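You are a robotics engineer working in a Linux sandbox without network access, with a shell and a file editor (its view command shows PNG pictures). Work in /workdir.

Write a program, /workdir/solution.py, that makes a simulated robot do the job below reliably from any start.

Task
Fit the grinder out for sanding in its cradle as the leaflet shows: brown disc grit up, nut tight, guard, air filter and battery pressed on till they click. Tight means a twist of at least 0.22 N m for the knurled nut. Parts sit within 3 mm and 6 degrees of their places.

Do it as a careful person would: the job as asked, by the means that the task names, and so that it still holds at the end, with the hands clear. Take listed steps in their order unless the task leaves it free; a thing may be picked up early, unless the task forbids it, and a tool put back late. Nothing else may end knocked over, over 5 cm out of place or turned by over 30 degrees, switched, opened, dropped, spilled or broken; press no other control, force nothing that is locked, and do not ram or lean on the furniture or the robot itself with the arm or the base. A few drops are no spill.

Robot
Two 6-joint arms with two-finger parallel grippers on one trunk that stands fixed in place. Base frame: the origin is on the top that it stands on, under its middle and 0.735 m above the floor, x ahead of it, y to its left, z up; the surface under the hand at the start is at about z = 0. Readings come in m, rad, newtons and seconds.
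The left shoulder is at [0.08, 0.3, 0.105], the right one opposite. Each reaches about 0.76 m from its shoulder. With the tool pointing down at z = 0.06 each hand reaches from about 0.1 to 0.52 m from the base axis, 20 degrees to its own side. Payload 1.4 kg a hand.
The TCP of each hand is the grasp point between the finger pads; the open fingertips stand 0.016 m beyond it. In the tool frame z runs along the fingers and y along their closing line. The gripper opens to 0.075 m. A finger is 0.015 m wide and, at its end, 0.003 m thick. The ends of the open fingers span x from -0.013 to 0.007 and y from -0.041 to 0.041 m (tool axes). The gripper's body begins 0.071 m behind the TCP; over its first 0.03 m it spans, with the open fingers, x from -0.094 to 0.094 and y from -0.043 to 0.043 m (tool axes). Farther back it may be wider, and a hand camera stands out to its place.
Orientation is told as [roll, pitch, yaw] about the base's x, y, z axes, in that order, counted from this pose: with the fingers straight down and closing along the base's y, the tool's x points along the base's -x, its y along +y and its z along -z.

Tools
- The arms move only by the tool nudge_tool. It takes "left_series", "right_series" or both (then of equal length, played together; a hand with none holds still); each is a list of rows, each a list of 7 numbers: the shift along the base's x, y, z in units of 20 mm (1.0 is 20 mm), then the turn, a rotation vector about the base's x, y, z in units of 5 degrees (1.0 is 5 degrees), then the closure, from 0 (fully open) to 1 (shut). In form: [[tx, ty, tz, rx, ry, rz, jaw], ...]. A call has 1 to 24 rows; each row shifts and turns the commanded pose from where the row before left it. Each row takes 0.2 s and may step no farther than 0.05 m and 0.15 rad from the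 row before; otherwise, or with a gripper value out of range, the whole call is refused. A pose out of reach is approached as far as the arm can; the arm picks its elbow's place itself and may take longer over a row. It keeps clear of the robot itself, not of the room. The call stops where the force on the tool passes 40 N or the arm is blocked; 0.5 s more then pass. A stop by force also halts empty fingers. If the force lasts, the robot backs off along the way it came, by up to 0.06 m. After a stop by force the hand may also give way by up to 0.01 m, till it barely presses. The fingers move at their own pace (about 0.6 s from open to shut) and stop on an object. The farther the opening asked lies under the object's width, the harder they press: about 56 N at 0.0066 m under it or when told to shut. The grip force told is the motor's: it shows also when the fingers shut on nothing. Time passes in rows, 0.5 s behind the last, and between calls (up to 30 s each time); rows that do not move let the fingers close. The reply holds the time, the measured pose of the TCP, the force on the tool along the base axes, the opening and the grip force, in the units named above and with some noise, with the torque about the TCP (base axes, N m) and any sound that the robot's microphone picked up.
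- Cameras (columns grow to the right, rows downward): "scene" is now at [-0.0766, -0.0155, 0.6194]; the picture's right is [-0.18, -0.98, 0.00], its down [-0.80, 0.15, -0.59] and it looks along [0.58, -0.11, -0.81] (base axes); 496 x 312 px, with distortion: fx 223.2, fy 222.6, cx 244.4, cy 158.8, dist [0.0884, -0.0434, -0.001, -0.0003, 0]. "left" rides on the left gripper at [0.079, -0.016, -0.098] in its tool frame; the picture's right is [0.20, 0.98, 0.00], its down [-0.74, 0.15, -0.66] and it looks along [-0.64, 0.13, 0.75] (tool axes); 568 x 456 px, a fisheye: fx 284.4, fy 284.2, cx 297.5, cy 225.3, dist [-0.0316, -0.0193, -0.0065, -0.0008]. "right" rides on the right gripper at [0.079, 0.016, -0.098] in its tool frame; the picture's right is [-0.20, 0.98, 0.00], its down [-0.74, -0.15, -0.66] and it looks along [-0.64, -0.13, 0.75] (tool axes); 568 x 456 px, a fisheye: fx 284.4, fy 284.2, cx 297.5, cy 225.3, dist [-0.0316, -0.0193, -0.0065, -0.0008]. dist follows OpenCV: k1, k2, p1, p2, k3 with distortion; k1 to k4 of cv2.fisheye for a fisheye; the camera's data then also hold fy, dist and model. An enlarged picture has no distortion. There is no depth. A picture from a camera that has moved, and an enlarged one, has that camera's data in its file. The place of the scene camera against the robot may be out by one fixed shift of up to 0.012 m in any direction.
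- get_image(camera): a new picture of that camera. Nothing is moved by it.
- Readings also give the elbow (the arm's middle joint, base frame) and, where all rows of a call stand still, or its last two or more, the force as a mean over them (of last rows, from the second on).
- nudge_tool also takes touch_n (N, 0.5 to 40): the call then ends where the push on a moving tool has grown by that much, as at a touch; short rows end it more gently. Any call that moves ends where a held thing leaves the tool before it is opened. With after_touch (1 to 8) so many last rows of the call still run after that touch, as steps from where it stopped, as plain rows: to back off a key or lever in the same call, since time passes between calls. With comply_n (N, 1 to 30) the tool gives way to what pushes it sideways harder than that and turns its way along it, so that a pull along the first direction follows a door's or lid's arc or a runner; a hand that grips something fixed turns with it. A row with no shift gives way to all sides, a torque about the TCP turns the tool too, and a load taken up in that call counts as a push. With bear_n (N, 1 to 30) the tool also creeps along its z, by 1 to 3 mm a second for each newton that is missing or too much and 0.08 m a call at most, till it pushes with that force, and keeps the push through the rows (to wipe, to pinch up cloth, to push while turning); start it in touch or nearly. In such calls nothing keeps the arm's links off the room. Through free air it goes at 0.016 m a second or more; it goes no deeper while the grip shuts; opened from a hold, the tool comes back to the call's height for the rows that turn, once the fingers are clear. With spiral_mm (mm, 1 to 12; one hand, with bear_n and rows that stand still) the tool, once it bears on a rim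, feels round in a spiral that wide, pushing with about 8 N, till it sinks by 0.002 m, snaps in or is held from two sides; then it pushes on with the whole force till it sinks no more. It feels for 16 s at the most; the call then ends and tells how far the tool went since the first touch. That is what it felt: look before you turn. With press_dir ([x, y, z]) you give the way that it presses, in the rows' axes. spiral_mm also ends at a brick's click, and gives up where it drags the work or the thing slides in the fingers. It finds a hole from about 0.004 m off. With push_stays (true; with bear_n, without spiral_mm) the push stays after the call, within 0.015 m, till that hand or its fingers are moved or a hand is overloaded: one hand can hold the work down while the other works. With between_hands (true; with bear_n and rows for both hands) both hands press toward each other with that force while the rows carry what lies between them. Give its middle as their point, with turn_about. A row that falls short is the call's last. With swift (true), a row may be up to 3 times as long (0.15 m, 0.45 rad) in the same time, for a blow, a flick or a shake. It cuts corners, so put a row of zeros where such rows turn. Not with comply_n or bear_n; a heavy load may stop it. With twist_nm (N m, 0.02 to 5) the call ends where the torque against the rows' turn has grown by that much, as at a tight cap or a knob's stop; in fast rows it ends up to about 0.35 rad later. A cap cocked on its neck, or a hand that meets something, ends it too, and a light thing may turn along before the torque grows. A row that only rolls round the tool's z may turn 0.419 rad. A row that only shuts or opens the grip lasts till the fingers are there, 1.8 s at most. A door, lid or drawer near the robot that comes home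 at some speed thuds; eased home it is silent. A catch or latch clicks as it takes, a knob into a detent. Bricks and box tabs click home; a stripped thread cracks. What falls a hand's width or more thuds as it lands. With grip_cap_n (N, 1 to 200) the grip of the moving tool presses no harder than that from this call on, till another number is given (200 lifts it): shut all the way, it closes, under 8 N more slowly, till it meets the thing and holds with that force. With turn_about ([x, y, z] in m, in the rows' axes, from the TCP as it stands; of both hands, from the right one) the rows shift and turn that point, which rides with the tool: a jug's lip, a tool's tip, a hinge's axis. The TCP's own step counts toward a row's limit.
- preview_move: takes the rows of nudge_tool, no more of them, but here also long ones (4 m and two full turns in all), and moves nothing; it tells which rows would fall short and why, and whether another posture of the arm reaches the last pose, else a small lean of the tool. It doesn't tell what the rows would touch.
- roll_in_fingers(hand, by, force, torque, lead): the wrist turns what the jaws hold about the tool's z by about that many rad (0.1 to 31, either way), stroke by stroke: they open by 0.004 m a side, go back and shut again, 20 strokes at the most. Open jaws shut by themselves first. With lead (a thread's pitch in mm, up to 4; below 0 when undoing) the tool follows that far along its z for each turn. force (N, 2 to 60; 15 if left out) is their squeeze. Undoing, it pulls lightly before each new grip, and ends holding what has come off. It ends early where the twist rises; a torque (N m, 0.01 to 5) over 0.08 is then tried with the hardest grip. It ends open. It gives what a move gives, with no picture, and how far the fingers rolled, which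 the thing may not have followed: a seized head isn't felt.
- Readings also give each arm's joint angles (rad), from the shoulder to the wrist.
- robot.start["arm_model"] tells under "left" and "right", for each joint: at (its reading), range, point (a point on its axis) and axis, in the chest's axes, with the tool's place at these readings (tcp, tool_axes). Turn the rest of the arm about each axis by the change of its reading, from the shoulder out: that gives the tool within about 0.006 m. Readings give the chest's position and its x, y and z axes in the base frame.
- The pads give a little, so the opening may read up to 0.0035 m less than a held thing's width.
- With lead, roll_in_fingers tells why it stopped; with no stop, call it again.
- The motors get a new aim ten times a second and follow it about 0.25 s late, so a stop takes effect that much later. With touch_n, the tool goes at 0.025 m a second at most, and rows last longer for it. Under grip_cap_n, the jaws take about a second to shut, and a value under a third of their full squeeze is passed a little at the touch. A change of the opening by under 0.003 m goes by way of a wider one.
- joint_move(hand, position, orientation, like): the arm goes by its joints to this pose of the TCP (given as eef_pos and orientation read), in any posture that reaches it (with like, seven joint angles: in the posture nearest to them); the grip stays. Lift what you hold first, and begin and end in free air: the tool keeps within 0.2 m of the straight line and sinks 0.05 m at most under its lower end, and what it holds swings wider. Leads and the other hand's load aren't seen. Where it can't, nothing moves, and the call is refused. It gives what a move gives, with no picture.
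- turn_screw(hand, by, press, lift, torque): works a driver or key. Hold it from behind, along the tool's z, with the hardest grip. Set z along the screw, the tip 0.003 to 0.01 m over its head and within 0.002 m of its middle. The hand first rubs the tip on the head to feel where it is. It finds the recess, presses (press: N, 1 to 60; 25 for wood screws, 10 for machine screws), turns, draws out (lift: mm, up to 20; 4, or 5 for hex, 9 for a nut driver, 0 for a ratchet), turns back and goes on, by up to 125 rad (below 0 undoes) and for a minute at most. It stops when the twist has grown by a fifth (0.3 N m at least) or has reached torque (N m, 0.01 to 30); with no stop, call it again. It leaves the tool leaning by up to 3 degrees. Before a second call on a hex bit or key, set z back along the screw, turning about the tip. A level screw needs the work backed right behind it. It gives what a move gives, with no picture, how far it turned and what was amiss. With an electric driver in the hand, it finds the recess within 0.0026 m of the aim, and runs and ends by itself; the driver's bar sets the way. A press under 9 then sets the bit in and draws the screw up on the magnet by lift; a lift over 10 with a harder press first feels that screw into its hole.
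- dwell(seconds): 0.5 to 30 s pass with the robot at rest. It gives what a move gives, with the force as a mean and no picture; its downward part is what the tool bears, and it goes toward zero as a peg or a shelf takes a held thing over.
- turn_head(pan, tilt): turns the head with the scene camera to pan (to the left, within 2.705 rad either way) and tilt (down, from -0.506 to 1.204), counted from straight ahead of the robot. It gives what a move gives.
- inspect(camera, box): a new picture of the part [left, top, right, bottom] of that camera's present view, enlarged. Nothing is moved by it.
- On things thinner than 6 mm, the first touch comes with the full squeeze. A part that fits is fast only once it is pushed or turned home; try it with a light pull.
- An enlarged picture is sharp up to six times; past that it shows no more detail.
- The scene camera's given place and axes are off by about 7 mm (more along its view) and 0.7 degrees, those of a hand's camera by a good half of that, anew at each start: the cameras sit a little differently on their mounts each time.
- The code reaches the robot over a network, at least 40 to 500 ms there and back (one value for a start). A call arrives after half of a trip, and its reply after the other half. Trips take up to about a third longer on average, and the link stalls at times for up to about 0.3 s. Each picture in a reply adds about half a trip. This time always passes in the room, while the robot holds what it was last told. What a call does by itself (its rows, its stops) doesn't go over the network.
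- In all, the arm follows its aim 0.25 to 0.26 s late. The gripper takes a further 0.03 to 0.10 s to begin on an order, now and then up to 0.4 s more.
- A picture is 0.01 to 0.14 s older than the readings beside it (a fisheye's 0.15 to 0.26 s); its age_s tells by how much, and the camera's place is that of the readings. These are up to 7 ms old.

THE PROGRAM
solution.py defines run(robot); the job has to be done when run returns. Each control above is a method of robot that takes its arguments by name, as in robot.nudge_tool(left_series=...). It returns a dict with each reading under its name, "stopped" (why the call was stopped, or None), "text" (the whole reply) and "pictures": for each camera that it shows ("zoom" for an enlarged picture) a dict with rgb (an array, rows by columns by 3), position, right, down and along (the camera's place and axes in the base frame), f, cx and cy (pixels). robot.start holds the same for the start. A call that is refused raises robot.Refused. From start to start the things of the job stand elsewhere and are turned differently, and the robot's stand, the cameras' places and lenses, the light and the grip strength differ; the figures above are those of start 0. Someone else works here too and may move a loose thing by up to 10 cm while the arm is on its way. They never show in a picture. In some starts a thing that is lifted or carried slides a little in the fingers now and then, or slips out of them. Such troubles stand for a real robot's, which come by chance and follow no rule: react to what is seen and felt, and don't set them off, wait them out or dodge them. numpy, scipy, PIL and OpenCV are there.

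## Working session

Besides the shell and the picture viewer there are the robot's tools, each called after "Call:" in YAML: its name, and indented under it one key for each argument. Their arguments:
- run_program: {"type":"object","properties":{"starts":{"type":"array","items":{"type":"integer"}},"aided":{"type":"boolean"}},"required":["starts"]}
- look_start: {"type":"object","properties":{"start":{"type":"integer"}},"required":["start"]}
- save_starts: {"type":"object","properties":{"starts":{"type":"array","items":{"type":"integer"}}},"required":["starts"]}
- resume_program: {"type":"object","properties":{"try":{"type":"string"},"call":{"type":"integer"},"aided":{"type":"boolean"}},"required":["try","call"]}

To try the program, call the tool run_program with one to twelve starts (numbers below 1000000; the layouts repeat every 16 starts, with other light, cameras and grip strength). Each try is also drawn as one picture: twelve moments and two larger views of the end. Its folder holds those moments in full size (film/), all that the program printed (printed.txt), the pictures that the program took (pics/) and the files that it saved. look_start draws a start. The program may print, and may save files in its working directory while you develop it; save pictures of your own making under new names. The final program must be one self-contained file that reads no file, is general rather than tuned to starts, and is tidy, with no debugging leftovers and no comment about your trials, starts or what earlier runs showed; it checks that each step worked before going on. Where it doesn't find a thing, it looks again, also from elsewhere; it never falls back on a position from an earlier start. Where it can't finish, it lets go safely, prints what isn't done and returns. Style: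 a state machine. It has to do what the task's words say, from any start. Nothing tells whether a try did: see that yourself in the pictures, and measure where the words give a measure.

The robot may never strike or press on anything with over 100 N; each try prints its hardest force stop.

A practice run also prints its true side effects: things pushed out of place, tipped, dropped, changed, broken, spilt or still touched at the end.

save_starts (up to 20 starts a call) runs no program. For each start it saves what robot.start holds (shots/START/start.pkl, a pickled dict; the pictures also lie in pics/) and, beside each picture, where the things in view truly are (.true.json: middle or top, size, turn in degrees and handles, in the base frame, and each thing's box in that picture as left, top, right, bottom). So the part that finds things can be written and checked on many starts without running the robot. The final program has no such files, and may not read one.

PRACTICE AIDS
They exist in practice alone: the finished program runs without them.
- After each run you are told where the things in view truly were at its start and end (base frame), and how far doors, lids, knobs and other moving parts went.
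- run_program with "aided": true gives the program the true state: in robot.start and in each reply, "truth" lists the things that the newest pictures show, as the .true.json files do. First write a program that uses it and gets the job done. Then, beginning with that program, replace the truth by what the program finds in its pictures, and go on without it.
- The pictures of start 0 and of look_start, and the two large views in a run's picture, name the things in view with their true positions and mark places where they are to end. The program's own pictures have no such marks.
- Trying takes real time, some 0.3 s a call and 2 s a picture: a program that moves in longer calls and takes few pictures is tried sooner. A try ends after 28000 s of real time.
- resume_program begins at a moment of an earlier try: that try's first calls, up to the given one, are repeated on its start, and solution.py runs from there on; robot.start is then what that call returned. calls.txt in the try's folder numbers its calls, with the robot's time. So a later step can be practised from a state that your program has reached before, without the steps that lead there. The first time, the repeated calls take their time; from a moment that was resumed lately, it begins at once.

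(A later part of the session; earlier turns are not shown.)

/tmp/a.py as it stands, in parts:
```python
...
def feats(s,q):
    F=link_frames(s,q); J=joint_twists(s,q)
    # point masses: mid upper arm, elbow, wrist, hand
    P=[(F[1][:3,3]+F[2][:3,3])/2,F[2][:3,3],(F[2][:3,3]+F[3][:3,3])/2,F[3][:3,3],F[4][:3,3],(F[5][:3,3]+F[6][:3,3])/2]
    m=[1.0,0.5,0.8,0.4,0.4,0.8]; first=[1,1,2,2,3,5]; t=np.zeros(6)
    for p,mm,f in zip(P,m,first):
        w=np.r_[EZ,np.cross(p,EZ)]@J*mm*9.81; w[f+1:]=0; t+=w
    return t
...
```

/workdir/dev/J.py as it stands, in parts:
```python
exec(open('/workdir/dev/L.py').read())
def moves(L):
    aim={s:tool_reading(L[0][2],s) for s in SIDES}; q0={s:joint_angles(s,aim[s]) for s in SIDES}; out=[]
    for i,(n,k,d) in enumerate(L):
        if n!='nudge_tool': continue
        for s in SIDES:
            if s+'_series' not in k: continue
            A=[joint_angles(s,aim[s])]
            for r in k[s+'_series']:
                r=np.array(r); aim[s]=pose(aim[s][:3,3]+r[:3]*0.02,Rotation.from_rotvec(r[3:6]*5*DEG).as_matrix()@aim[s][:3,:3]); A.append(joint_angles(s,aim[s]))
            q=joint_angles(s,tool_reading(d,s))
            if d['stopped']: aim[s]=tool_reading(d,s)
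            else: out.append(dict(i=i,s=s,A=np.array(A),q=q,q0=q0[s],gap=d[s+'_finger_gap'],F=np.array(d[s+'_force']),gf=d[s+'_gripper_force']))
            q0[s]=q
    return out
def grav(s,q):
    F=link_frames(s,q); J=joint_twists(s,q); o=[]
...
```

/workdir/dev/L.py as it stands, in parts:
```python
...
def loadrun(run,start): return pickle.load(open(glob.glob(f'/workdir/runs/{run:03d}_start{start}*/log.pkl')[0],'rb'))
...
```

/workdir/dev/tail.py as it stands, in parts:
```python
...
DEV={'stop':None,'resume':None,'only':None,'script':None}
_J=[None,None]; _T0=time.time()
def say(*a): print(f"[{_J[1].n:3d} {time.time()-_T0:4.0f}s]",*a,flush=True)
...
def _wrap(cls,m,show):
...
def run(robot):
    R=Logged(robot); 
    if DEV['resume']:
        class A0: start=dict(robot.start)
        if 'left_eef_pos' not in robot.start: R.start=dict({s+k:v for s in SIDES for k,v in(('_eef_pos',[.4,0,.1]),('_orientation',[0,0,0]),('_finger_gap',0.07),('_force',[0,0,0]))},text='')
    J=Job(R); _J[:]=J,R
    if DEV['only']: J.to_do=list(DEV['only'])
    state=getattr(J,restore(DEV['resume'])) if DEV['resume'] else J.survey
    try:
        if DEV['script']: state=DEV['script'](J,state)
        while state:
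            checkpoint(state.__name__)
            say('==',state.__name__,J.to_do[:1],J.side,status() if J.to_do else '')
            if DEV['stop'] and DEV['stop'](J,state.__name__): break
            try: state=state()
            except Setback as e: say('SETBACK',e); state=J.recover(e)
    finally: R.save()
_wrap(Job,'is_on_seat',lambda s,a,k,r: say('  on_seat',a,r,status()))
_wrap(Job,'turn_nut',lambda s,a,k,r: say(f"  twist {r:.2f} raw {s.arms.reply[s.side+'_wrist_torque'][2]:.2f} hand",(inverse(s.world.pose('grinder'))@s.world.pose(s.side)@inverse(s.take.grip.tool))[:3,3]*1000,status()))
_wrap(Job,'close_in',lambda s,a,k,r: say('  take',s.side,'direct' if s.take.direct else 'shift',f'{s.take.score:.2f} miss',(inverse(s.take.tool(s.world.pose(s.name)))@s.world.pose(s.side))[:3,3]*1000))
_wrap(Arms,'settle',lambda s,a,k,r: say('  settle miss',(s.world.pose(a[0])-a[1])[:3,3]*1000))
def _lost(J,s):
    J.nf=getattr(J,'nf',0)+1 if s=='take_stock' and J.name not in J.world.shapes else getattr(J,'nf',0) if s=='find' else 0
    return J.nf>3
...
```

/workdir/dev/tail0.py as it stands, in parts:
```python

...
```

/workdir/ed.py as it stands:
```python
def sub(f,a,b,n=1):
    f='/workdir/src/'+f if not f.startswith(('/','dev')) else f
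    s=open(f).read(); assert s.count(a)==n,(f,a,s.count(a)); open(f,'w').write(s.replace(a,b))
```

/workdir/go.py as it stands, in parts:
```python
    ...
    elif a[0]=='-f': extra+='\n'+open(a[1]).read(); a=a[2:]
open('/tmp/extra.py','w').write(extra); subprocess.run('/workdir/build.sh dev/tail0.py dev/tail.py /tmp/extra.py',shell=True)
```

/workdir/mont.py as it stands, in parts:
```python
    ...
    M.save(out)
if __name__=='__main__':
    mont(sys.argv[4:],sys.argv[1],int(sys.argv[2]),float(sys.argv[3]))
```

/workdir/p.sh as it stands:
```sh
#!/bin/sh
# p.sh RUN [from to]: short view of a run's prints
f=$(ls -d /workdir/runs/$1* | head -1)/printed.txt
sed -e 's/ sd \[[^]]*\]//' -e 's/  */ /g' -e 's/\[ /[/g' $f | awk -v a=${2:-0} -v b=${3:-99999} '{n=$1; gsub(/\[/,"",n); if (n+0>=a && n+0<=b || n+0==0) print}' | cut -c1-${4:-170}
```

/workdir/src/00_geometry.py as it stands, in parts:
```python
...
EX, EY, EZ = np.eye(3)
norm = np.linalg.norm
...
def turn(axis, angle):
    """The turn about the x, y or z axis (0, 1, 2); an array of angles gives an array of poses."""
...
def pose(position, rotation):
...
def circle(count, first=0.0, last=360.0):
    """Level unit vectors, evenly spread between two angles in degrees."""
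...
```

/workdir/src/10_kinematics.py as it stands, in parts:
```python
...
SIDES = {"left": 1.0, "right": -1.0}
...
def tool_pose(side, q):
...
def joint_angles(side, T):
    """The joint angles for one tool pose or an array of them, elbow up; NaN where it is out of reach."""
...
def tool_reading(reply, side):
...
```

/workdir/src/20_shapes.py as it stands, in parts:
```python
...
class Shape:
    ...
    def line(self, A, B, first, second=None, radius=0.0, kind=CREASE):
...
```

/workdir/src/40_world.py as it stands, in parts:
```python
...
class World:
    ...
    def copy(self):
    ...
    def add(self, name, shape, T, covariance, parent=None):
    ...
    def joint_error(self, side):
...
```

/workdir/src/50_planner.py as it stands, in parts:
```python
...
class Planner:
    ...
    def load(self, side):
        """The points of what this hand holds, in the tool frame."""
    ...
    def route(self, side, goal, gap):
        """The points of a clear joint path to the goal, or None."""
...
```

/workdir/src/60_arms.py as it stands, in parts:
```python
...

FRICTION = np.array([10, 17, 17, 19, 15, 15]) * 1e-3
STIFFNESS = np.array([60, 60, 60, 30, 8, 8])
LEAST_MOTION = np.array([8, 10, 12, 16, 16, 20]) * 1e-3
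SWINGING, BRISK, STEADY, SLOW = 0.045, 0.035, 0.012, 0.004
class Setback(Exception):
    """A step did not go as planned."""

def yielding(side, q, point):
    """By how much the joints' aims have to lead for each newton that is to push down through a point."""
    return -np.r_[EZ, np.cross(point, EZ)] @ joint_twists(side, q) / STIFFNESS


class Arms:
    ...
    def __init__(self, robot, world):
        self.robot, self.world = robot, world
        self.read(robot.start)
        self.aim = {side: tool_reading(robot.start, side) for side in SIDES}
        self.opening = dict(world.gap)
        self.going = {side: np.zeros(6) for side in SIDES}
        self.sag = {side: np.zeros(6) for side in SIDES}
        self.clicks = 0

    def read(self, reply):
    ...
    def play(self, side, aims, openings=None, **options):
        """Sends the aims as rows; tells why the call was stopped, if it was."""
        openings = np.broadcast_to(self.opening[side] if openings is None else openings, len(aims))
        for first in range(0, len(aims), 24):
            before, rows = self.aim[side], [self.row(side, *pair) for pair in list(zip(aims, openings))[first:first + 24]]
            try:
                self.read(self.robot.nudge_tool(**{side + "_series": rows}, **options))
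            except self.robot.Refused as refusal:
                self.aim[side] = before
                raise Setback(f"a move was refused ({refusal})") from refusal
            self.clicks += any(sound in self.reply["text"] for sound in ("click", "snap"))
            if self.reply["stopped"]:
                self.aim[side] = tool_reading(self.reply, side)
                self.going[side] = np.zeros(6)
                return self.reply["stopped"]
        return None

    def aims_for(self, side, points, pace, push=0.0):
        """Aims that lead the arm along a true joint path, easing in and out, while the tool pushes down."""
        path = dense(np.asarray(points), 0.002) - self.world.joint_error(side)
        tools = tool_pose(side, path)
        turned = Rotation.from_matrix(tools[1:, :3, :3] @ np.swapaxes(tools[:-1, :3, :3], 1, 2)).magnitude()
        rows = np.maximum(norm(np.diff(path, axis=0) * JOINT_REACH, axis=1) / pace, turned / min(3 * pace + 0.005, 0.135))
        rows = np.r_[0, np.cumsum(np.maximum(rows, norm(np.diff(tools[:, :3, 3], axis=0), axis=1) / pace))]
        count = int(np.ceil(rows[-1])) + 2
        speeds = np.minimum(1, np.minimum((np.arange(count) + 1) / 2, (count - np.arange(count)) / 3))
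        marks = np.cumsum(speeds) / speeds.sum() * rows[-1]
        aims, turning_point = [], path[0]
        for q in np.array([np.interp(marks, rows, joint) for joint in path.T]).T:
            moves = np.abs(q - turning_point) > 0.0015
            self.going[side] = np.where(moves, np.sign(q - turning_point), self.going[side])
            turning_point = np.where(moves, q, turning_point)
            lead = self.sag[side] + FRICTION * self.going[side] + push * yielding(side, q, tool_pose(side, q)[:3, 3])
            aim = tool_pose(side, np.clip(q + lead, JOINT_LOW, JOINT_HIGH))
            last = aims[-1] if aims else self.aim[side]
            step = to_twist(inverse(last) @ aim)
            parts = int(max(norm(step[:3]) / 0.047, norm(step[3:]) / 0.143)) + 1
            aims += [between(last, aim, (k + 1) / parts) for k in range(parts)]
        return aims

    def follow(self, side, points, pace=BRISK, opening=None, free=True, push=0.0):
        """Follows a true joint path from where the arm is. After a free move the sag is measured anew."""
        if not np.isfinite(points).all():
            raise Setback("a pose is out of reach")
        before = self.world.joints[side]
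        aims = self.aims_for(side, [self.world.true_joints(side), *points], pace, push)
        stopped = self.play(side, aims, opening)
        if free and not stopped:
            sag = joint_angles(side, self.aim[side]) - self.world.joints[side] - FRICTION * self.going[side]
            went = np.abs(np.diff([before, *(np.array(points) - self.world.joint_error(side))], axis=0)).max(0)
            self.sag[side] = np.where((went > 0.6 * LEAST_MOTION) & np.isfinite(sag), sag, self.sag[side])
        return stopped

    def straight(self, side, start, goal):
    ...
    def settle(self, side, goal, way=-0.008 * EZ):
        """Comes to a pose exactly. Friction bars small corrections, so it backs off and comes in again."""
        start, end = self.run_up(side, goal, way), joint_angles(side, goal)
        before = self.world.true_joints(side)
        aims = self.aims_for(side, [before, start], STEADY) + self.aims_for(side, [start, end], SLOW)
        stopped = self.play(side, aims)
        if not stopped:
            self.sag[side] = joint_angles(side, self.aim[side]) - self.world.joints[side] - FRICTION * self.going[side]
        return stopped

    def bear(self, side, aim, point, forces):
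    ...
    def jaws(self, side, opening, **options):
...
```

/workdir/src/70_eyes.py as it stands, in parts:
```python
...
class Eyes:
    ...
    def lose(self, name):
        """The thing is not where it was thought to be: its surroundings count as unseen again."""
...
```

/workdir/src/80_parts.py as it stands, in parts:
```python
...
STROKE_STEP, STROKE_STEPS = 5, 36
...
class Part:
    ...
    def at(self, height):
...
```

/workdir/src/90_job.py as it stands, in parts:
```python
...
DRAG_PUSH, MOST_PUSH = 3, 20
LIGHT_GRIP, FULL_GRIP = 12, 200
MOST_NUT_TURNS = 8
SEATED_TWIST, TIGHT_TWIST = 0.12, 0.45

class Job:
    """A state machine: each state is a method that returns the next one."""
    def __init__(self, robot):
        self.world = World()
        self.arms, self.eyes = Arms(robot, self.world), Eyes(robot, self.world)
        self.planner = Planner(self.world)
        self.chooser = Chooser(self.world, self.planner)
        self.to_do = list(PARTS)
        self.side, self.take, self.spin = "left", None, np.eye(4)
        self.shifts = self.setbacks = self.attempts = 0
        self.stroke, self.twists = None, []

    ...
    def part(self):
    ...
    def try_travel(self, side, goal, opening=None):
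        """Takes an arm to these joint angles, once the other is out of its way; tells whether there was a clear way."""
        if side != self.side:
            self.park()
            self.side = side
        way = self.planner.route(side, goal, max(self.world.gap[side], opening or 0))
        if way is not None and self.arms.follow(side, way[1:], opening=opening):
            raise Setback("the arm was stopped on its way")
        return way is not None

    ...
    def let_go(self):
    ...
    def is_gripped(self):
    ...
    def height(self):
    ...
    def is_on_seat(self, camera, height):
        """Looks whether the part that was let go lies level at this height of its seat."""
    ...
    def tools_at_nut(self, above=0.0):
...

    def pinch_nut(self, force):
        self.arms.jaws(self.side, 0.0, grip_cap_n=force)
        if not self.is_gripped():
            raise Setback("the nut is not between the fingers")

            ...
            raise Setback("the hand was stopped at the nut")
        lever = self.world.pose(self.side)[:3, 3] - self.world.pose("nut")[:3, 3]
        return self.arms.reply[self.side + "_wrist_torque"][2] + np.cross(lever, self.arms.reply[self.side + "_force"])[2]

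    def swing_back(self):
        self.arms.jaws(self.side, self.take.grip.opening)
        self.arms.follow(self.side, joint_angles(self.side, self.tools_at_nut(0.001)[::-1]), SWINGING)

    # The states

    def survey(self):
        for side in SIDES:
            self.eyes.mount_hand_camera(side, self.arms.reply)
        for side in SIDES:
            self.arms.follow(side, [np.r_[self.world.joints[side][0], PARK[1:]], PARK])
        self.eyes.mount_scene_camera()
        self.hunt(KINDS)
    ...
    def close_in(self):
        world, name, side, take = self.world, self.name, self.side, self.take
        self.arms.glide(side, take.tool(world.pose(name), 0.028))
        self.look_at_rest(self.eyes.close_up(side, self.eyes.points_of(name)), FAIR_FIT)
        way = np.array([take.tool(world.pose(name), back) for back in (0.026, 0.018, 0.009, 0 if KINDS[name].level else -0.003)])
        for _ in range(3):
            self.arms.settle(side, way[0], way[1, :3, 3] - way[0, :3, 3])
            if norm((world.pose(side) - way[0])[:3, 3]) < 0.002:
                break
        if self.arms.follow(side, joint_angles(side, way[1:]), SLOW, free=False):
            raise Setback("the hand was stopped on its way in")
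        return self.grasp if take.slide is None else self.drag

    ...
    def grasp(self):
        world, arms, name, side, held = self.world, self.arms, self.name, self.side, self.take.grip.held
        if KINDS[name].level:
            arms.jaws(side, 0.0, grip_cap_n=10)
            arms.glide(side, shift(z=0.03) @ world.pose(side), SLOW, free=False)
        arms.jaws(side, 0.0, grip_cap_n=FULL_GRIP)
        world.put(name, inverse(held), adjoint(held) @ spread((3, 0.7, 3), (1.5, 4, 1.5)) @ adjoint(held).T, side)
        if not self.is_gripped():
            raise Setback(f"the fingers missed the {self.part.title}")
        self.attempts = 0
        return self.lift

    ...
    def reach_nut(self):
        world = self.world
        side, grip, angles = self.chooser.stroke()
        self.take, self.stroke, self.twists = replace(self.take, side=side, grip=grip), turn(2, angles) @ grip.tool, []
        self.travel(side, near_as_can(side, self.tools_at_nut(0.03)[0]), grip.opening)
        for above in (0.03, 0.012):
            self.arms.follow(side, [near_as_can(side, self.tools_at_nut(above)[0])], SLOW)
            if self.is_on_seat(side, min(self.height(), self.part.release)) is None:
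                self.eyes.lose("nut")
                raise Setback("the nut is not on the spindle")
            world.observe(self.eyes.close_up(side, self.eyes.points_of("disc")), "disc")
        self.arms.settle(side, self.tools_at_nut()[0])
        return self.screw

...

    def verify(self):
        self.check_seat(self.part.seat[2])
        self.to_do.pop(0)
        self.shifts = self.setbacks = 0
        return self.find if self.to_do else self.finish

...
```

```bash
cd /workdir; cat > /tmp/b.py <<'EOF'
import pickle,numpy as np,cv2
D=pickle.load(open('/tmp/D.pkl','rb'))
im=np.full((900,1500,3),255,np.uint8)
for j in range(6):
  for r,(what,rng) in enumerate((('speed',(0,0.06)),('g',{0:(-1,1),1:(-1,11),2:(3,7),3:(-0.5,1.5),4:(-.5,.5),5:(-.3,.3)}[j]),('call',(0,330)))):
    x0,y0=j*250,r*300
    cv2.rectangle(im,(x0,y0),(x0+249,y0+299),(0,0,0)); cv2.putText(im,f'J{j+1} {what}',(x0+3,y0+12),0,0.4,(0,0,0))
    for e in range(-40,41,20): cv2.line(im,(x0,y0+150-int(e*2.5)),(x0+250,y0+150-int(e*2.5)),(200,200,200))
    for (st,s,jj),X in D.items():
        if jj!=j or st==2: continue
        col={(4,'left'):(255,0,0),(4,'right'):(0,0,255),(7,'left'):(0,160,0),(7,'right'):(0,170,220)}[st,s]
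        for e,sg,g,i,v,run in X:
            x={'speed':v,'g':abs(g) if j in(1,2) else -g if j==3 else g,'call':i}[what]; x=np.clip((x-rng[0])/(rng[1]-rng[0]),0,1)
            y=e*1000*(sg if what=='speed' else 1)
            cv2.circle(im,(x0+int(x*245)+2,y0+150-int(np.clip(y,-58,58)*2.5)),3,col,-1 if sg>0 else 1)
cv2.imwrite('/tmp/o.png',im)
EOF
python3 /tmp/b.py
```

```text
(no output)
```

View /tmp/o.png

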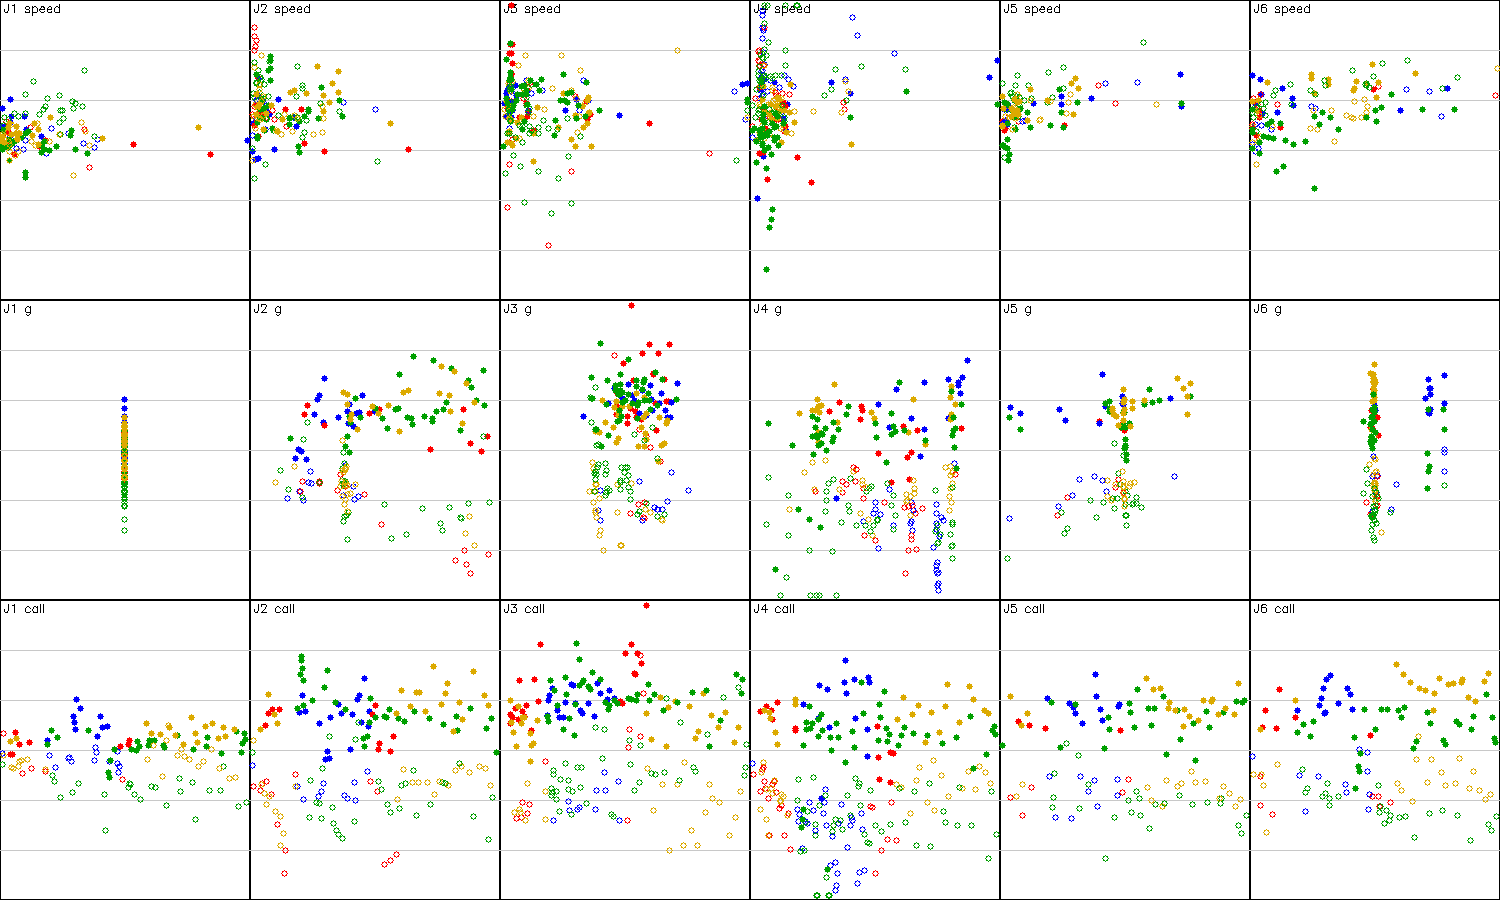

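```bash
cd /workdir; cat > /tmp/a2.py <<'EOF'
src=open('/tmp/a.py').read(); exec(src[:src.index('D={}')])
from scipy.optimize import least_squares
np.set_printoptions(precision=1,suppress=True,linewidth=200)
def data(run,st,last=999):
    L=loadrun(run,st); M=moves(L); out={s:[] for s in SIDES}
    stop=min([i for i,(n,k,d) in enumerate(L) if d.get('stopped')]+[last])
    for m in M:
        if m['i']>stop or len(m['A'])<5: continue
        A=m['A']; sg=np.zeros(6)
        for j in range(6):
            d=np.diff(A[:,j]); g=np.sign(A[-1,j]-A[-4,j]); k=len(d)
            while k>0 and d[k-1]*g>-0.0005: k-=1
            if abs(A[-1,j]-A[k,j])>(0.07 if k else 0.03) and (k or (m['q']-m['q0'])[j]*g>0.015): sg[j]=g
        out[m['s']].append((tool_pose(m['s'],A[-1]),m['q'],sg,feats(m['s'],m['q']),np.abs(A[-1]-A[-2]),m['i']))
    return L,out
if __name__=='__main__':
  for run,st,last in [(25,4,194),(24,7,999),(23,2,999)]:
    L,O=data(run,st,last)
    for s in SIDES:
        if len(O[s])<15: continue
        T,q,sg,g,v,_=map(np.array,zip(*O[s]))
        def res(x,use=1):
            U=T.copy(); U[:,:3,3]+=x[:3]*1e-3*use; U[:,:3,:3]=U[:,:3,:3]@Rotation.from_rotvec(x[3:6]*1e-3*use).as_matrix()
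            e=(joint_angles(s,U)-q)*1000
            F=x[6:12]+np.r_[0,x[12],x[12],x[13],0,0]*np.abs(g)+np.r_[0,0,0,0,x[17],x[17]]*np.minimum(v,0.03)/0.03
            r=np.nan_to_num(e-F*sg-g*np.r_[0,x[14],x[14],x[15],x[16],x[16]])
            return np.where(sg!=0,r,0)
        for use in (0,1):
            f=least_squares(lambda x:np.r_[res(x,use).ravel(),x*0.02],np.zeros(18),loss='soft_l1',f_scale=3)
            r=np.abs(res(f.x,use))
            print(run,s,use,'dp',f.x[:3],'dR',f.x[3:6],'F',f.x[6:12],'load',f.x[12:14],'sag',f.x[14:17],'v',f.x[17:],'res50',np.array([np.median(r[sg[:,j]!=0,j]) for j in range(6)]),'res85',np.array([np.percentile(r[sg[:,j]!=0,j],85) for j in range(6)]))
        print('   start',np.array(L[0][2][s+'_eef_pos'])*1000,np.array(L[0][2][s+'_orientation'])*1000, L[0][2][s+'_force'])
EOF
python3 /tmp/a2.py
```

```text
25 left 0 dp [0. 0. 0.] dR [0. 0. 0.] F [ 6.1 11.  13.8  6.  14.6 13.2] load [ 1.2 23.4] sag [ 0.2  6.4 10.9] v [9.3] res50 [3.1 3.8 4.  6.8 2.5 3.4] res85 [ 7.7 10.9  7.2 14.1  5.5 10.7]
25 left 1 dp [-0.1  1.  -0.1] dR [-2.5  0.1  0.2] F [ 6.3  8.4 11.7 11.  14.7 11.8] load [ 1.8 16.9] sag [0.4 3.  6.2] v [10.4] res50 [2.5 4.2 3.8 6.2 2.7 3.4] res85 [ 5.1  7.8  6.2 13.2  5.   7.1]
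   start [397.7 292.8 109.7] [-16.   9.   5.] [-0.7, 0.1, 0.3]
25 right 0 dp [0. 0. 0.] dR [0. 0. 0.] F [ 3.9  8.  11.  14.  10.7 14.7] load [2.1 3.1] sag [ 0.8 12.6 19.4] v [8.7] res50 [3.5 4.6 6.2 6.6 2.9 3.6] res85 [ 6.2 15.  26.  13.   4.6  7.2]
25 right 1 dp [-0.2  1.3  0.7] dR [-0.4  3.5 -0.6] F [ 5.8  7.6  5.8 15.4 12.2 15.7] load [1.9 0.7] sag [0.9 0.7 8.8] v [3.8] res50 [0.8 5.  6.5 4.4 2.3 3.5] res85 [ 3.6  7.4 14.6 10.   3.8  6.1]
   start [ 398.2 -294.1  121. ] [ 14.  21. -10.] [-0.2, -0.1, -0.1]
24 left 0 dp [0. 0. 0.] dR [0. 0. 0.] F [ 8.1  6.8  8.1 11.7 15.3  9.4] load [1.7 9.1] sag [-0.3 11.9 16.1] v [13.9] res50 [6.4 7.3 6.1 6.5 5.1 6.6] res85 [11.7 14.7 16.2 18.9 12.9 11.5]
24 left 1 dp [ 0.7 -1.2  1.1] dR [-1.2  0.7 -2.4] F [ 8.7  3.6  6.1 14.5 15.7 11.7] load [2.2 5.8] sag [0.3 5.4 7.5] v [11.6] res50 [2.6 5.4 5.4 5.  3.6 2.8] res85 [ 6.6 12.9 14.5 15.4  7.6  5.8]
   start [397.3 292.8 113.1] [-16.  12.   5.] [-0.4, -0.2, 0.3]
24 right 0 dp [0. 0. 0.] dR [0. 0. 0.] F [ 5.7  4.9  3.3 15.2 14.1 11.3] load [2.5 1.5] sag [ 0.7  0.5 19.2] v [11.6] res50 [2.2 4.3 6.4 3.9 2.1 6.8] res85 [ 5.7  9.6 11.9 10.3  6.3 10.9]
24 right 1 dp [-0.9 -0.1  0.3] dR [-0.3 -1.4 -5.4] F [ 6.   6.1  5.4 15.3 15.  13. ] load [2.3 1.7] sag [ 0.8  1.6 22.1] v [10.] res50 [2.1 3.9 4.7 5.  2.7 2.8] res85 [ 6.1  8.1 11.6 10.1  5.8  5.3]
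   start [ 398.  -293.8  121.5] [16. 21. -9.] [0.2, 0.7, 0.6]
23 right 0 dp [0. 0. 0.] dR [0. 0. 0.] F [13.9 91.8 56.5 27.2 22.2 -0.9] load [ -6.5 -46.8] sag [  -5.7  107.7 -139.8] v [21.9] res50 [16.7 21.4 35.  32.1 27.9 10.8] res85 [21.5 39.7 59.  80.3 48.7 21.6]
23 right 1 dp [-1.5  1.3 20. ] dR [ 33.3 -19.5  -7.3] F [ 7.8  1.4  3.6 15.7 12.3 13.5] load [2.9 7.8] sag [ 1.1  2.4 66. ] v [14.] res50 [1.9 1.6 5.8 4.8 1.3 2.5] res85 [ 4.3  3.8 10.4 18.3  6.9  4.6]
   start [257.2  84.8 102.9] [ -21. -330. 1976.] [0.6, -1.6, -3.6]
```

```bash
cd /workdir; cat > /tmp/e.py <<'EOF'
from ed import sub
sub('60_arms.py','''FRICTION = np.array([10, 17, 17, 19, 15, 15]) * 1e-3
''','')
sub('60_arms.py','''def yielding(''','''def friction(q):
    """By how much each joint trails its aim as it goes; the shoulder does so the more, the more it bears."""
    return np.array([7, max(9, 16 + 19 * np.sin(q[1])), 17.5, 17.5, 14.5, 13.5]) * 1e-3


def yielding(''')
sub('60_arms.py','self.sag[side] + FRICTION * self.going[side] + push','self.sag[side] + friction(q) * self.going[side] + push')
sub('60_arms.py','''            sag = joint_angles(side, self.aim[side]) - self.world.joints[side] - FRICTION * self.going[side]
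            went = np.abs(np.diff([before, *(np.array(points) - self.world.joint_error(side))], axis=0)).max(0)
            self.sag[side] = np.where((went > 0.6 * LEAST_MOTION) & np.isfinite(sag), sag, self.sag[side])
        return stopped
''','''            went = np.abs(np.diff([before, *(np.array(points) - self.world.joint_error(side))], axis=0)).max(0)
            self.measure_sag(side, went > 0.6 * LEAST_MOTION)
        return stopped
''')
sub('60_arms.py','''    def follow(self, side, points, pace=BRISK, opening=None, free=True, push=0.0):''','''    def measure_sag(self, side, moved=True):
        q = self.world.joints[side]
        sag = joint_angles(side, self.aim[side]) - q - friction(q) * self.going[side]
        self.sag[side] = np.where(moved & np.isfinite(sag), sag, self.sag[side])

    def follow(self, side, points, pace=BRISK, opening=None, free=True, push=0.0, **options):''')
sub('60_arms.py','stopped = self.play(side, aims, opening)','stopped = self.play(side, aims, opening, **options)')
sub('60_arms.py','''        stopped = self.play(side, aims)
        if not stopped:
            self.sag[side] = joint_angles(side, self.aim[side]) - self.world.joints[side] - FRICTION * self.going[side]
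        return stopped
''','''        if self.play(side, aims):
            raise Setback("the hand was stopped")
        self.measure_sag(side)

    def home_in(self, side, goal, way=-0.008 * EZ):
        for _ in range(3):
            self.settle(side, goal, way)
            if norm((self.world.pose(side) - goal)[:3, 3]) < 0.002:
                break

    def renew_aim(self, side):
        """A stop leaves the robot with an aim that is not known exactly; in free air, this gives it a known one."""
        if side in self.stopped:
            aim = self.aim[side] = tool_reading(self.reply, side)
            with suppress(self.robot.Refused):
                self.read(self.robot.joint_move(hand=side, position=list(map(float, aim[:3, 3])), like=list(self.reply[side + "_joint angles"]),
                                                orientation=list(self.reply[side + "_orientation"])))
                self.going[side] = np.zeros(6)
                self.stopped.remove(side)
''')
sub('60_arms.py','''        self.clicks = 0
''','''        self.clicks, self.stopped = 0, set()
''')
sub('60_arms.py','''                self.going[side] = np.zeros(6)
                return self.reply''','''                self.going[side] = np.zeros(6)
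                self.stopped.add(side)
                return self.reply''')
sub('90_job.py','''        for _ in range(3):
            self.arms.settle(side, way[0], way[1, :3, 3] - way[0, :3, 3])
            if norm((world.pose(side) - way[0])[:3, 3]) < 0.002:
                break
''','''        self.arms.home_in(side, way[0], way[1, :3, 3] - way[0, :3, 3])
''')
sub('90_job.py','''        way = self.planner.route(side''','''        self.arms.renew_aim(side)
        way = self.planner.route(side''')
s=open('/workdir/src/90_job.py').read()
a=s.index('    def pinch_nut('); b=s.index('    # The states')
s=s[:a]+'''    def pinch_nut(self):
        self.arms.jaws(self.side, 0.0)
        if not self.is_gripped():
            raise Setback("the nut is not between the fingers")

    def turn_hand(self, tools, pace=SWINGING, **options):
        return self.arms.follow(self.side, joint_angles(self.side, tools), pace, **options)

    def twist(self):
        """The reading of the twist about the spindle; it includes the joints' friction."""
        lever = self.world.pose(self.side)[:3, 3] - self.world.pose("nut")[:3, 3]
        return self.arms.reply[self.side + "_wrist_torque"][2] + np.cross(lever, self.arms.reply[self.side + "_force"])[2]

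    def swing_back(self, step=-1):
        self.arms.jaws(self.side, self.take.grip.opening)
        if self.turn_hand(self.tools_at_nut()[step::-1]):
            raise Setback("the hand was stopped at the nut")

'''+s[b:]
a=s.index('        self.arms.settle(side, self.tools_at_nut()[0])'); b=s.index('    def verify(')
s=s[:a]+'''        self.arms.home_in(side, self.tools_at_nut()[0])
        return self.tighten if self.height() < self.part.seat[2] + 0.003 else self.screw

    def screw(self):
        """One stroke; the twist cuts it short once the nut is seated."""
        self.pinch_nut()
        if self.turn_hand(self.tools_at_nut(), free=False, twist_nm=SEATED_TWIST):
            self.let_go()
            return self.reach_nut
        self.free_twists.append(self.twist())
        self.swing_back()
        self.turns += (len(self.stroke) - 1) * STROKE_STEP / 360
        if self.turns > MOST_NUT_TURNS:
            self.turns = 0
            raise Setback("the nut does not run down")
        return self.screw

    def tighten(self):
        """Step by step, till the twist has grown well past what is asked."""
        self.pinch_nut()
        for step, tool in enumerate(self.tools_at_nut()[1:]):
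            if self.turn_hand(tool[None], SLOW, free=False):
                raise Setback("the fingers slipped off the nut")
            twist = self.twist() - np.median(self.free_twists)
            if twist > TIGHT_TWIST:
                self.let_go()
                return self.verify
            if step > 3 and twist < TIGHT_TWIST / 3:
                break
        self.swing_back(step)
        return self.screw

'''+s[b:]
open('/workdir/src/90_job.py','w').write(s)
sub('90_job.py','''        self.take, self.stroke, self.twists = replace(self.take, side=side, grip=grip), turn(2, angles) @ grip.tool, []
''','''        self.take, self.stroke = replace(self.take, side=side, grip=grip), turn(2, angles) @ grip.tool
''')
sub('90_job.py','self.stroke, self.twists = None, []','self.stroke, self.turns, self.free_twists = None, 0, [JOINTS_TWIST]')
sub('90_job.py','SEATED_TWIST, TIGHT_TWIST = 0.12, 0.45','JOINTS_TWIST, SEATED_TWIST, TIGHT_TWIST = 0.2, 0.25, 0.45')
sub('90_job.py','LIGHT_GRIP, FULL_GRIP = 12, 200','LIGHT_GRIP, FULL_GRIP = 10, 200')
sub('90_job.py','grip_cap_n=10)','grip_cap_n=LIGHT_GRIP)')
sub('90_job.py','''            if self.is_on_seat(side, min(self.height(), self.part.release)) is None:
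                self.eyes.lose("nut")
                raise Setback("the nut is not on the spindle")
''','''            if self.is_on_seat(side, np.clip(self.height(), self.part.seat[2], self.part.release)) is None:
                self.eyes.lose("nut")
                raise Setback("the nut is not on the spindle")
''')
sub('90_job.py','''        self.free_twists.append(self.twist())
        self.swing_back()
        self.turns += (len(self.stroke) - 1) * STROKE_STEP / 360
''','''        self.free_twists.append(self.twist())
        self.swing_back()
        turned = (len(self.stroke) - 1) * STROKE_STEP / 360
        self.turns += turned
        self.world.value["nut"] = self.part.at(max(self.height() - NUT_PITCH * turned, self.part.seat[2]))
''')
sub('90_job.py','MOST_NUT_TURNS = 8','NUT_PITCH, MOST_NUT_TURNS = 0.0014, 9')
sub('dev/tail.py',"_wrap(Job,'turn_nut',lambda s,a,k,r: say(f\"  twist {r:.2f} raw","_wrap(Job,'twist',lambda s,a,k,r: say(f\"  twist {r:.2f} raw")
EOF
python3 /tmp/e.py; cat >> dev/tail.py <<'EOF'
def _gave(J):
    say('GIVE UP',J.name)
    if J.holder in SIDES or 'skip' not in DEV: return _g0(J)
    J.to_do.pop(0); J.shifts=J.setbacks=0; return J.find if J.to_do else J.finish
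_g0=Job.give_up; _gave.__name__='give_up'; Job.give_up=_gave
def _screw(J):
    if J.turns>DEV.get('turns',99): J.let_go(); J.to_do.pop(0); J.shifts=J.setbacks=0; return J.find
    return _s0(J)
_s0=Job.screw; _screw.__name__='screw'; Job.screw=_screw
_wrap(Arms,'renew_aim',lambda s,a,k,r: 'joint_move'==_J[1].log[-1][0] and say('  renewed',_J[1].log[-1][1],s.reply['text'].split('\n')[-1],s.reply[a[0]+'_eef_pos'],s.reply[a[0]+'_orientation']))
EOF
sed -i 's/def _lost(J,s):/def _lost(J,s):\n    if J.setbacks>=DEV.get("setbacks",99): J.setbacks=MOST_SETBACKS/' dev/tail.py
./go.py -c "DEV['skip']=1; DEV['setbacks']=4"; python3 -c "import solution"
```

```text
(no output)
```

Call:
run_program:
  starts: [5]
  aided: true

```text
start 5: the program ran to its end; ended at 639 s after 246 calls; force stops 0; side effects: none; picture: runs/026_start5/film.png
truly, at the start (base frame, m): steel flange middle [0.274, 0.01, 0.004], turned -48.0 degrees; red backing pad middle [0.28, 0.24, 0.069], turned -90.0 degrees; brown sanding disc middle [0.42, 0.24, 0.061], turned -90.0 degrees; black guard middle [0.418, -0.328, 0.027], turned 77.0 degrees; knurled nut middle [0.196, -0.077, 0.007], turned 147.0 degrees; orange air filter middle [0.22, 0.15, 0.022], turned 92.0 degrees; battery pack middle [0.409, -0.198, 0.05], turned 64.0 degrees; blue sanding disc middle [0.36, 0.37, 0.061], turned -90.0 degrees; cordless grinder middle [0.411, -0.006, 0.096], turned -90.0 degrees; torch middle [0.67, 0.44, 0.022], turned -102.0 degrees; lid middle [0.67, -0.47, 0.153], turned -80.0 degrees; penetrating oil can middle [0.67, -0.47, 0.081], turned -80.0 degrees; leaflet middle [0.631, -0.026, 0.133], turned -91.0 degrees
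truly, at the end (base frame, m): steel flange middle [0.358, 0.088, 0.13], turned -66.0 degrees; red backing pad middle [0.359, 0.089, 0.143], turned -133.0 degrees; brown sanding disc middle [0.358, 0.088, 0.153], turned -134.0 degrees; black guard middle [0.358, 0.077, 0.132], turned -90.0 degrees; knurled nut middle [0.362, 0.093, 0.168], turned 171.0 degrees; orange air filter middle [0.22, 0.15, 0.022], turned 92.0 degrees; battery pack middle [0.409, -0.198, 0.05], turned 64.0 degrees; cordless grinder middle [0.41, -0.008, 0.096], turned -90.0 degrees; leaflet middle [0.631, -0.026, 0.133], turned -91.0 degrees; blue sanding disc middle [0.36, 0.37, 0.061], turned -90.0 degrees
7 F [7.3 6.7 5.6]
[194  665s] == find ['nut'] right  TRUE [362.  93. 168.] z150 tilt 25 yaw 171.0 gap 60.6 F [-7.2 -4.6 -6.1]
[199  674s]     observe left cradle q0.70 n360 d [ 4.7 -0.8  2.5] [-0.  -0.7 -0.2]
[202  687s]     observe right grinder q0.66 n499 d [-0.1 -3.3 -2.9] [-1.1 -0.2  0.8]
[202  687s]     observe right battery q0.76 n143 d [-0.9  3.  -0.9] [ 0.4 -0.1 -0.5]
[202  687s]     observe right filter q0.77 n141 d [-0.5 -0.5 -2.2] [-0.2  0.2  0.1]
[204  696s]     observe right grinder q0.66 n418 d [ 2.5 -0.4 -3.3] [-0.3 -0.4 -0.2]
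[204  696s]     observe right cradle q0.71 n252 d [ 0.1  1.5 -0.1] [0.2 0.2 0.4]
[204  696s]     observe right filter q0.80 n142 d [ 0.6 -0.4  0.4] [ 0.1 -0.1  0. ]
[204  697s] SETBACK the nut was not found
Setback: the nut was not found.
[204  697s] == take_stock ['nut'] right  TRUE [362.  93. 168.] z150 tilt 25 yaw 171.0 gap 74.6 F [-9.1 -2.7 -4.6]
[204  697s] == find ['nut'] right  TRUE [362.  93. 168.] z150 tilt 25 yaw 171.0 gap 74.6 F [-9.1 -2.7 -4.6]
[216  730s]     observe left blue disc q0.87 n104 d [-2.  -0.4 -0.7] [-0.1  0.3 -0. ]
[219  742s]     observe left cradle q0.70 n342 d [ 3.9 -0.3  2.7] [ 0.2 -0.6 -0.4]
[222  755s]     observe right battery q0.62 n171 d [-3.4  2.4 -2.7] [ 0.4  0.8 -0. ]
[225  771s]     observe left blue disc q0.84 n104 d [ 1.  -1.9  0.9] [-0.3 -0.3 -0.2]
[225  771s] SETBACK the nut was not found
Setback: the nut was not found.
[225  771s] == take_stock ['nut'] left  TRUE [362.  93. 168.] z150 tilt 25 yaw 171.0 gap 75.2 F [1.4 1.5 3.6]
[225  771s] == find ['nut'] left  TRUE [362.  93. 168.] z150 tilt 25 yaw 171.0 gap 75.2 F [1.4 1.5 3.6]
[237  805s]     observe left blue disc q0.86 n104 d [-1.8  0.9  0.3] [0.1 0.2 0.1]
[240  817s]     observe right battery q0.78 n263 d [-7.2  0.6 -9.2] [ 0.3  1.1 -0.2]
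[243  831s]     observe left blue disc q0.86 n104 d [ 0.1 -3.   0.1] [-0.3 -0.  -0.3]
[243  831s]     observe left filter q0.77 n135 d [ 0.3 -0.4 -1. ] [-0.  -0.2 -0.1]
[246  846s]     observe right grinder q0.70 n335 d [-0.6 -2.1 -1.3] [-0.3 -0.   0.1]
[246  846s]     observe right cradle q0.68 n260 d [ 0.3 -0.7  0.1] [-0.  -0.   0.2]
[246  847s]     observe right battery q0.66 n147 d [-0.4  1.2 -0.4] [ 0.1 -0.1 -0.1]
[246  847s]     observe right filter q0.76 n140 d [-0.4  0.5 -0.5] [-0.1  0.1  0.1]
[246  847s] SETBACK the nut was not found
Setback: the nut was not found.
[246  847s] == take_stock ['nut'] right  TRUE [362.  93. 168.] z150 tilt 25 yaw 171.0 gap 74.6 F [-3.4 -2.  -0.3]
```

```bash
cd /workdir; cat > q.sh <<'EOF'
#!/bin/sh
# q.sh RUN from to: compact
/workdir/p.sh $1 ${2:-0} ${3:-9999} 300 | grep -v "track\|observe\|^Setback" | sed -e 's/ F \[.*//' -e "s/\['\([a-z]*\)'\]/\1/" -e 's/np.float64(\(0\.[0-9]\{4\}\)[0-9]*)/\1/' | awk '/== (find|approach|close_in|grasp|lift|align|insert|press|release|verify|screw)/{print $1,$2,$4,$5,$6; next} {print}' | cut -c1-${4:-135}
EOF
chmod +x q.sh; ./q.sh 026 0 160 | grep "settle\|take\|SETB\|PLAY\|set_aside\|verified\|insert" | tr '\n' '|'; echo; ./p.sh 026 160 195 200
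```

```text
[15 53s] settle miss [0.6 -0.5 0.3]|[16 55s] take right shift 0.76 miss [0.6 0.1 2.7]|[19 60s] == set_aside guard right TRUE [412. -328. 75.] z45 tilt 3 yaw 78.0 gap 3.1|[31 112s] settle miss [1.5 -0.8 1.2]|[32 114s] settle miss [-0.2 -0.1 -0.2]|[33 119s] take right direct 0.89 miss [-0.6 -0.6 2.7]|[46 177s] settle miss [0.3 0.2 0.7]|[47 180s] insert guard right|[55 205s] PLAY None ['heard: snap']|[60 221s] verified|[66 246s] settle miss [-1.4 0.3 -3.6]|[67 250s] settle miss [0.3 1. -0.3]|[68 253s] take left direct 1.02 miss [-0.9 -1.2 1.2]|[78 292s] settle miss [-0.1 1.8 0.5]|[79 298s] settle miss [0. -1. 1.1]|[80 302s] settle miss [-0. -0.5 0.5]|[81 304s] insert flange left|[92 332s] verified|[98 347s] settle miss [0. 0.3 0.5]|[100 352s] take left direct 0.50 miss [2.1 0.9 -0.7]|[112 387s] settle miss [-0.3 -0.5 -0.3]|[113 392s] settle miss [-0. -0.1 -0.2]|[114 395s] insert pad left|[126 441s] verified|[132 466s] settle miss [1. 0.7 1.6]|[133 469s] settle miss [-0.5 0.1 0.4]|[135 477s] take left direct 0.29 miss [1.4 1.9 0.3]|[147 527s] settle miss [1.1 1.5 -0.7]|[148 531s] settle miss [0.1 1. -0.3]|[149 536s] settle miss [0.5 -0.7 -0.1]|[150 541s] settle miss [-0.7 -0.4 -0.8]|[151 543s] insert disc left|[160 574s] verified|
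[0 0s] == survey ['guard'] left TRUE [418. -328. 27.] z0 tilt 0 yaw 77.0 gap 74.9 F [1.5 -0.9 0.1]
[0 1s] observe left left q0.86 n101 d [-2.5 -0.8 -1.7] [-0.2 -0.2 0. ]
[0 1s] observe right right q0.85 n103 d [4.4 -3.9 -4.3] [0.2 0.3 0.1]
[160 574s] track scene grinder q0.82 n107 d [-0. 0. 0.] [-0. 0. -0.]
[160 574s] track scene disc q0.82 n104 d [-1. 0.2 1.1] [-1.1 -0.5 0. ]
[160 574s] on_seat ('scene', 0.1519) True off [-0.9 -0.3 1.1] lean 1.2 yaw 30.0 TRUE [360. 91. 153.] z152 tilt 0 yaw -133.0 gap 8.7 F [-1.7 -1.6 -5. ]
[160 574s] verified
[160 574s] == find ['nut'] left TRUE [196. -77. 7.] z0 tilt 0 yaw 147.0 gap 8.7 F [-1.7 -1.6 -5. ]
[160 574s] == approach ['nut'] left TRUE [196. -77. 7.] z0 tilt 0 yaw 147.0 gap 8.7 F [-1.7 -1.6 -5. ]
[163 585s] observe right grinder q0.75 n187 d [-0.4 0.8 0.3] [0.1 -0. 0.1]
[163 585s] observe right cradle q0.73 n429 d [-0.7 -0.3 1.5] [0. 0.6 -0.2]
[163 585s] observe right blue disc q0.79 n89 d [-0.5 -0.1 2.1] [0.4 0.1 0. ]
[163 585s] observe right battery q0.65 n161 d [0.9 -1.2 -0.6] [0. -0. 0.6]
[163 585s] observe right filter q0.74 n144 d [0.2 0.7 1.2] [0.2 -0.1 -0.1]
[163 585s] observe right nut q0.76 n128 d [0. 0.4 -0.1] [0. 0.1 0.7]
[163 585s] track right nut q0.77 n127 d [0.1 0.1 -0.1] [0. 0.1 0.6]
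[163 585s] == close_in ['nut'] right TRUE [196. -77. 7.] z0 tilt 0 yaw 147.0 gap 56.6 F [0.6 0.2 2.8]
[165 591s] track right nut q0.76 n119 d [0.9 0.1 0.4] [0.1 -0. 0.2]
[166 595s] settle miss [-0. 0.2 -0.2]
[167 599s] take right direct 1.16 miss [-2.5 -0.2 -0.3]
[167 599s] == grasp ['nut'] right TRUE [196. -77. 7.] z0 tilt 0 yaw 147.0 gap 56.1 F [-4.1 -1.1 11.4]
[168 600s] == lift ['nut'] right TRUE [196. -76. 7.] z0 tilt 0 yaw 147.0 gap 38.7 F [-4.4 0.5 9.9]
[170 604s] track right nut q0.82 n104 d [-2.2 0.1 -1.3] [0.1 0.3 0.1]
[170 604s] == carry ['nut'] right TRUE [195. -81. 56.] z49 tilt 1 yaw 148.0 gap 38.7 F [-1.2 0.1 -4.7]
[173 616s] track scene grinder q0.81 n80 d [-0. 0.1 0. ] [-0. 0. -0.]
[173 616s] track scene nut q0.76 n55 d [-1. 1.2 -1.6] [0.1 0.3 0.2]
[174 620s] track right grinder q0.57 n23 d [0.8 1.3 -1.7] [-0. -0.2 -0.1]
[174 620s] track right nut q0.80 n105 d [0.3 -0.1 -0.2] [-0. 0.2 -0. ]
[174 620s] seat off [2.3 -2.5 34.6] lean 0.5 yaw 135.2 TRUE [355. 87. 195.] z188 tilt 2 yaw 173.0 gap 38.7 F [-5.3 -6.7 -4.6]
[174 620s] == align ['nut'] right off [2.3 -2.5 34.6] lean 0.5 yaw 135.2 TRUE [355. 87. 195.] z188 tilt 2 yaw 173.0 gap 38.7 F [-5.3 -6.7 -4.6]
[176 626s] track right grinder q0.68 n25 d [-0.3 -0.1 -0.2] [-1. -0. -0.]
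[176 626s] track right nut q0.80 n105 d [0.2 -0. -0.1] [-0. 0.1 -0. ]
[177 628s] track scene grinder q0.81 n85 d [0.1 -0.1 -0. ] [0.8 0.1 0.1]
[177 628s] track scene nut q0.76 n47 d [-0.2 -0.2 0. ] [0. 0.1 -0. ]
[177 628s] seat off [-1. 0.1 31.4] lean 0.4 yaw 135.4 TRUE [359. 90. 191.] z184 tilt 2 yaw 173.0 gap 38.7 F [3.6 7.5 3.3]
[178 630s] settle miss [1.2 0.4 -2. ]
[179 633s] settle miss [1.9 0.6 -4.1]
[180 635s] settle miss [-1.3 0.6 0.4]
[181 638s] settle miss [0.8 -0.3 0.4]
[182 640s] track right grinder q0.64 n18 d [-0.2 1.6 1.3] [0.2 0.2 -0.1]
[182 640s] track right nut q0.81 n105 d [0.1 -0. -0. ] [0. -0. -0.]
[182 640s] seat off [0.1 -0.3 17.7] lean 0.2 yaw 135.2 TRUE [359. 89. 179.] z171 tilt 1 yaw 173.0 gap 38.7 F [5.8 8.1 3.2]
[182 640s] == insert ['nut'] right off [0.1 -0.3 17.7] lean 0.2 yaw 135.2 TRUE [359. 89. 179.] z171 tilt 1 yaw 173.0 gap 38.7 F [5.8 8.1 3.2]
[184 646s] track right grinder q0.00 n0 d [0. 0. 0.] [0. 0. 0.]
[184 646s] track right nut q0.82 n105 d [0.1 -0. -0.1] [0. -0.2 0. ]
[185 647s] track scene grinder q0.82 n49 d [1.7 -0.3 0. ] [0.7 0. 0.1]
[185 647s] track scene nut q0.81 n36 d [-0.4 -0.3 -0.3] [0. 0.1 -0. ]
[185 647s] seat off [-3.2 4. 10. ] lean 0.7 yaw 134.8 TRUE [360. 91. 171.] z163 tilt 2 yaw 173.0 gap 38.7 F [4.7 7.2 3.2]
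[185 647s] == release ['nut'] right off [-3.2 4. 10. ] lean 0.7 yaw 134.8 TRUE [360. 91. 171.] z163 tilt 2 yaw 173.0 gap 38.7 F [4.7 7.2 3.2]
[186 650s] PLAY None ["right hand out of reach, approached as far as the arm can: row 1 (row 1: the arm can't take that pose from this posture; short by 0.0 m and 0.052 rad)"]
[187 652s] == reach_nut ['nut'] right off [-3.2 4. 10. ] lean 0.7 yaw 134.8 TRUE [362. 93. 168.] z150 tilt 25 yaw 171.0 gap 52.6 F [1.7 0.9 -1.1]
[188 654s] PLAY None ['right hand out of reach, approached as far as the arm can: row 14 (row 14: joint 4 at its end (1 is at the shoulder); short by 0.004 m and 0.017 rad)']
[190 658s] track right grinder q0.69 n30 d [0.9 -0.9 -1.4] [-0.3 -0.2 -0.1]
[190 658s] track right nut q0.37 n118 d [0. 0. 0.] [0. 0. 0.]
[190 658s] on_seat ('right', np.float64(0.161)) None off [0. 0. 8.] lean 0.0 yaw 135.0 TRUE [362. 93. 168.] z150 tilt 25 yaw 171.0 gap 55.7 F [7.3 6.7 5.6]
[190 658s] SETBACK the nut is not on the spindle
Setback: the nut is not on the spindle.
[190 658s] == take_stock ['nut'] right TRUE [362. 93. 168.] z150 tilt 25 yaw 171.0 gap 55.7 F [7.3 6.7 5.6]
[194 665s] == find ['nut'] right TRUE [362. 93. 168.] z150 tilt 25 yaw 171.0 gap 60.6 F [-7.2 -4.6 -6.1]
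Setback: the nut was not found.
Setback: the nut was not found.
Setback: the nut was not found.
```

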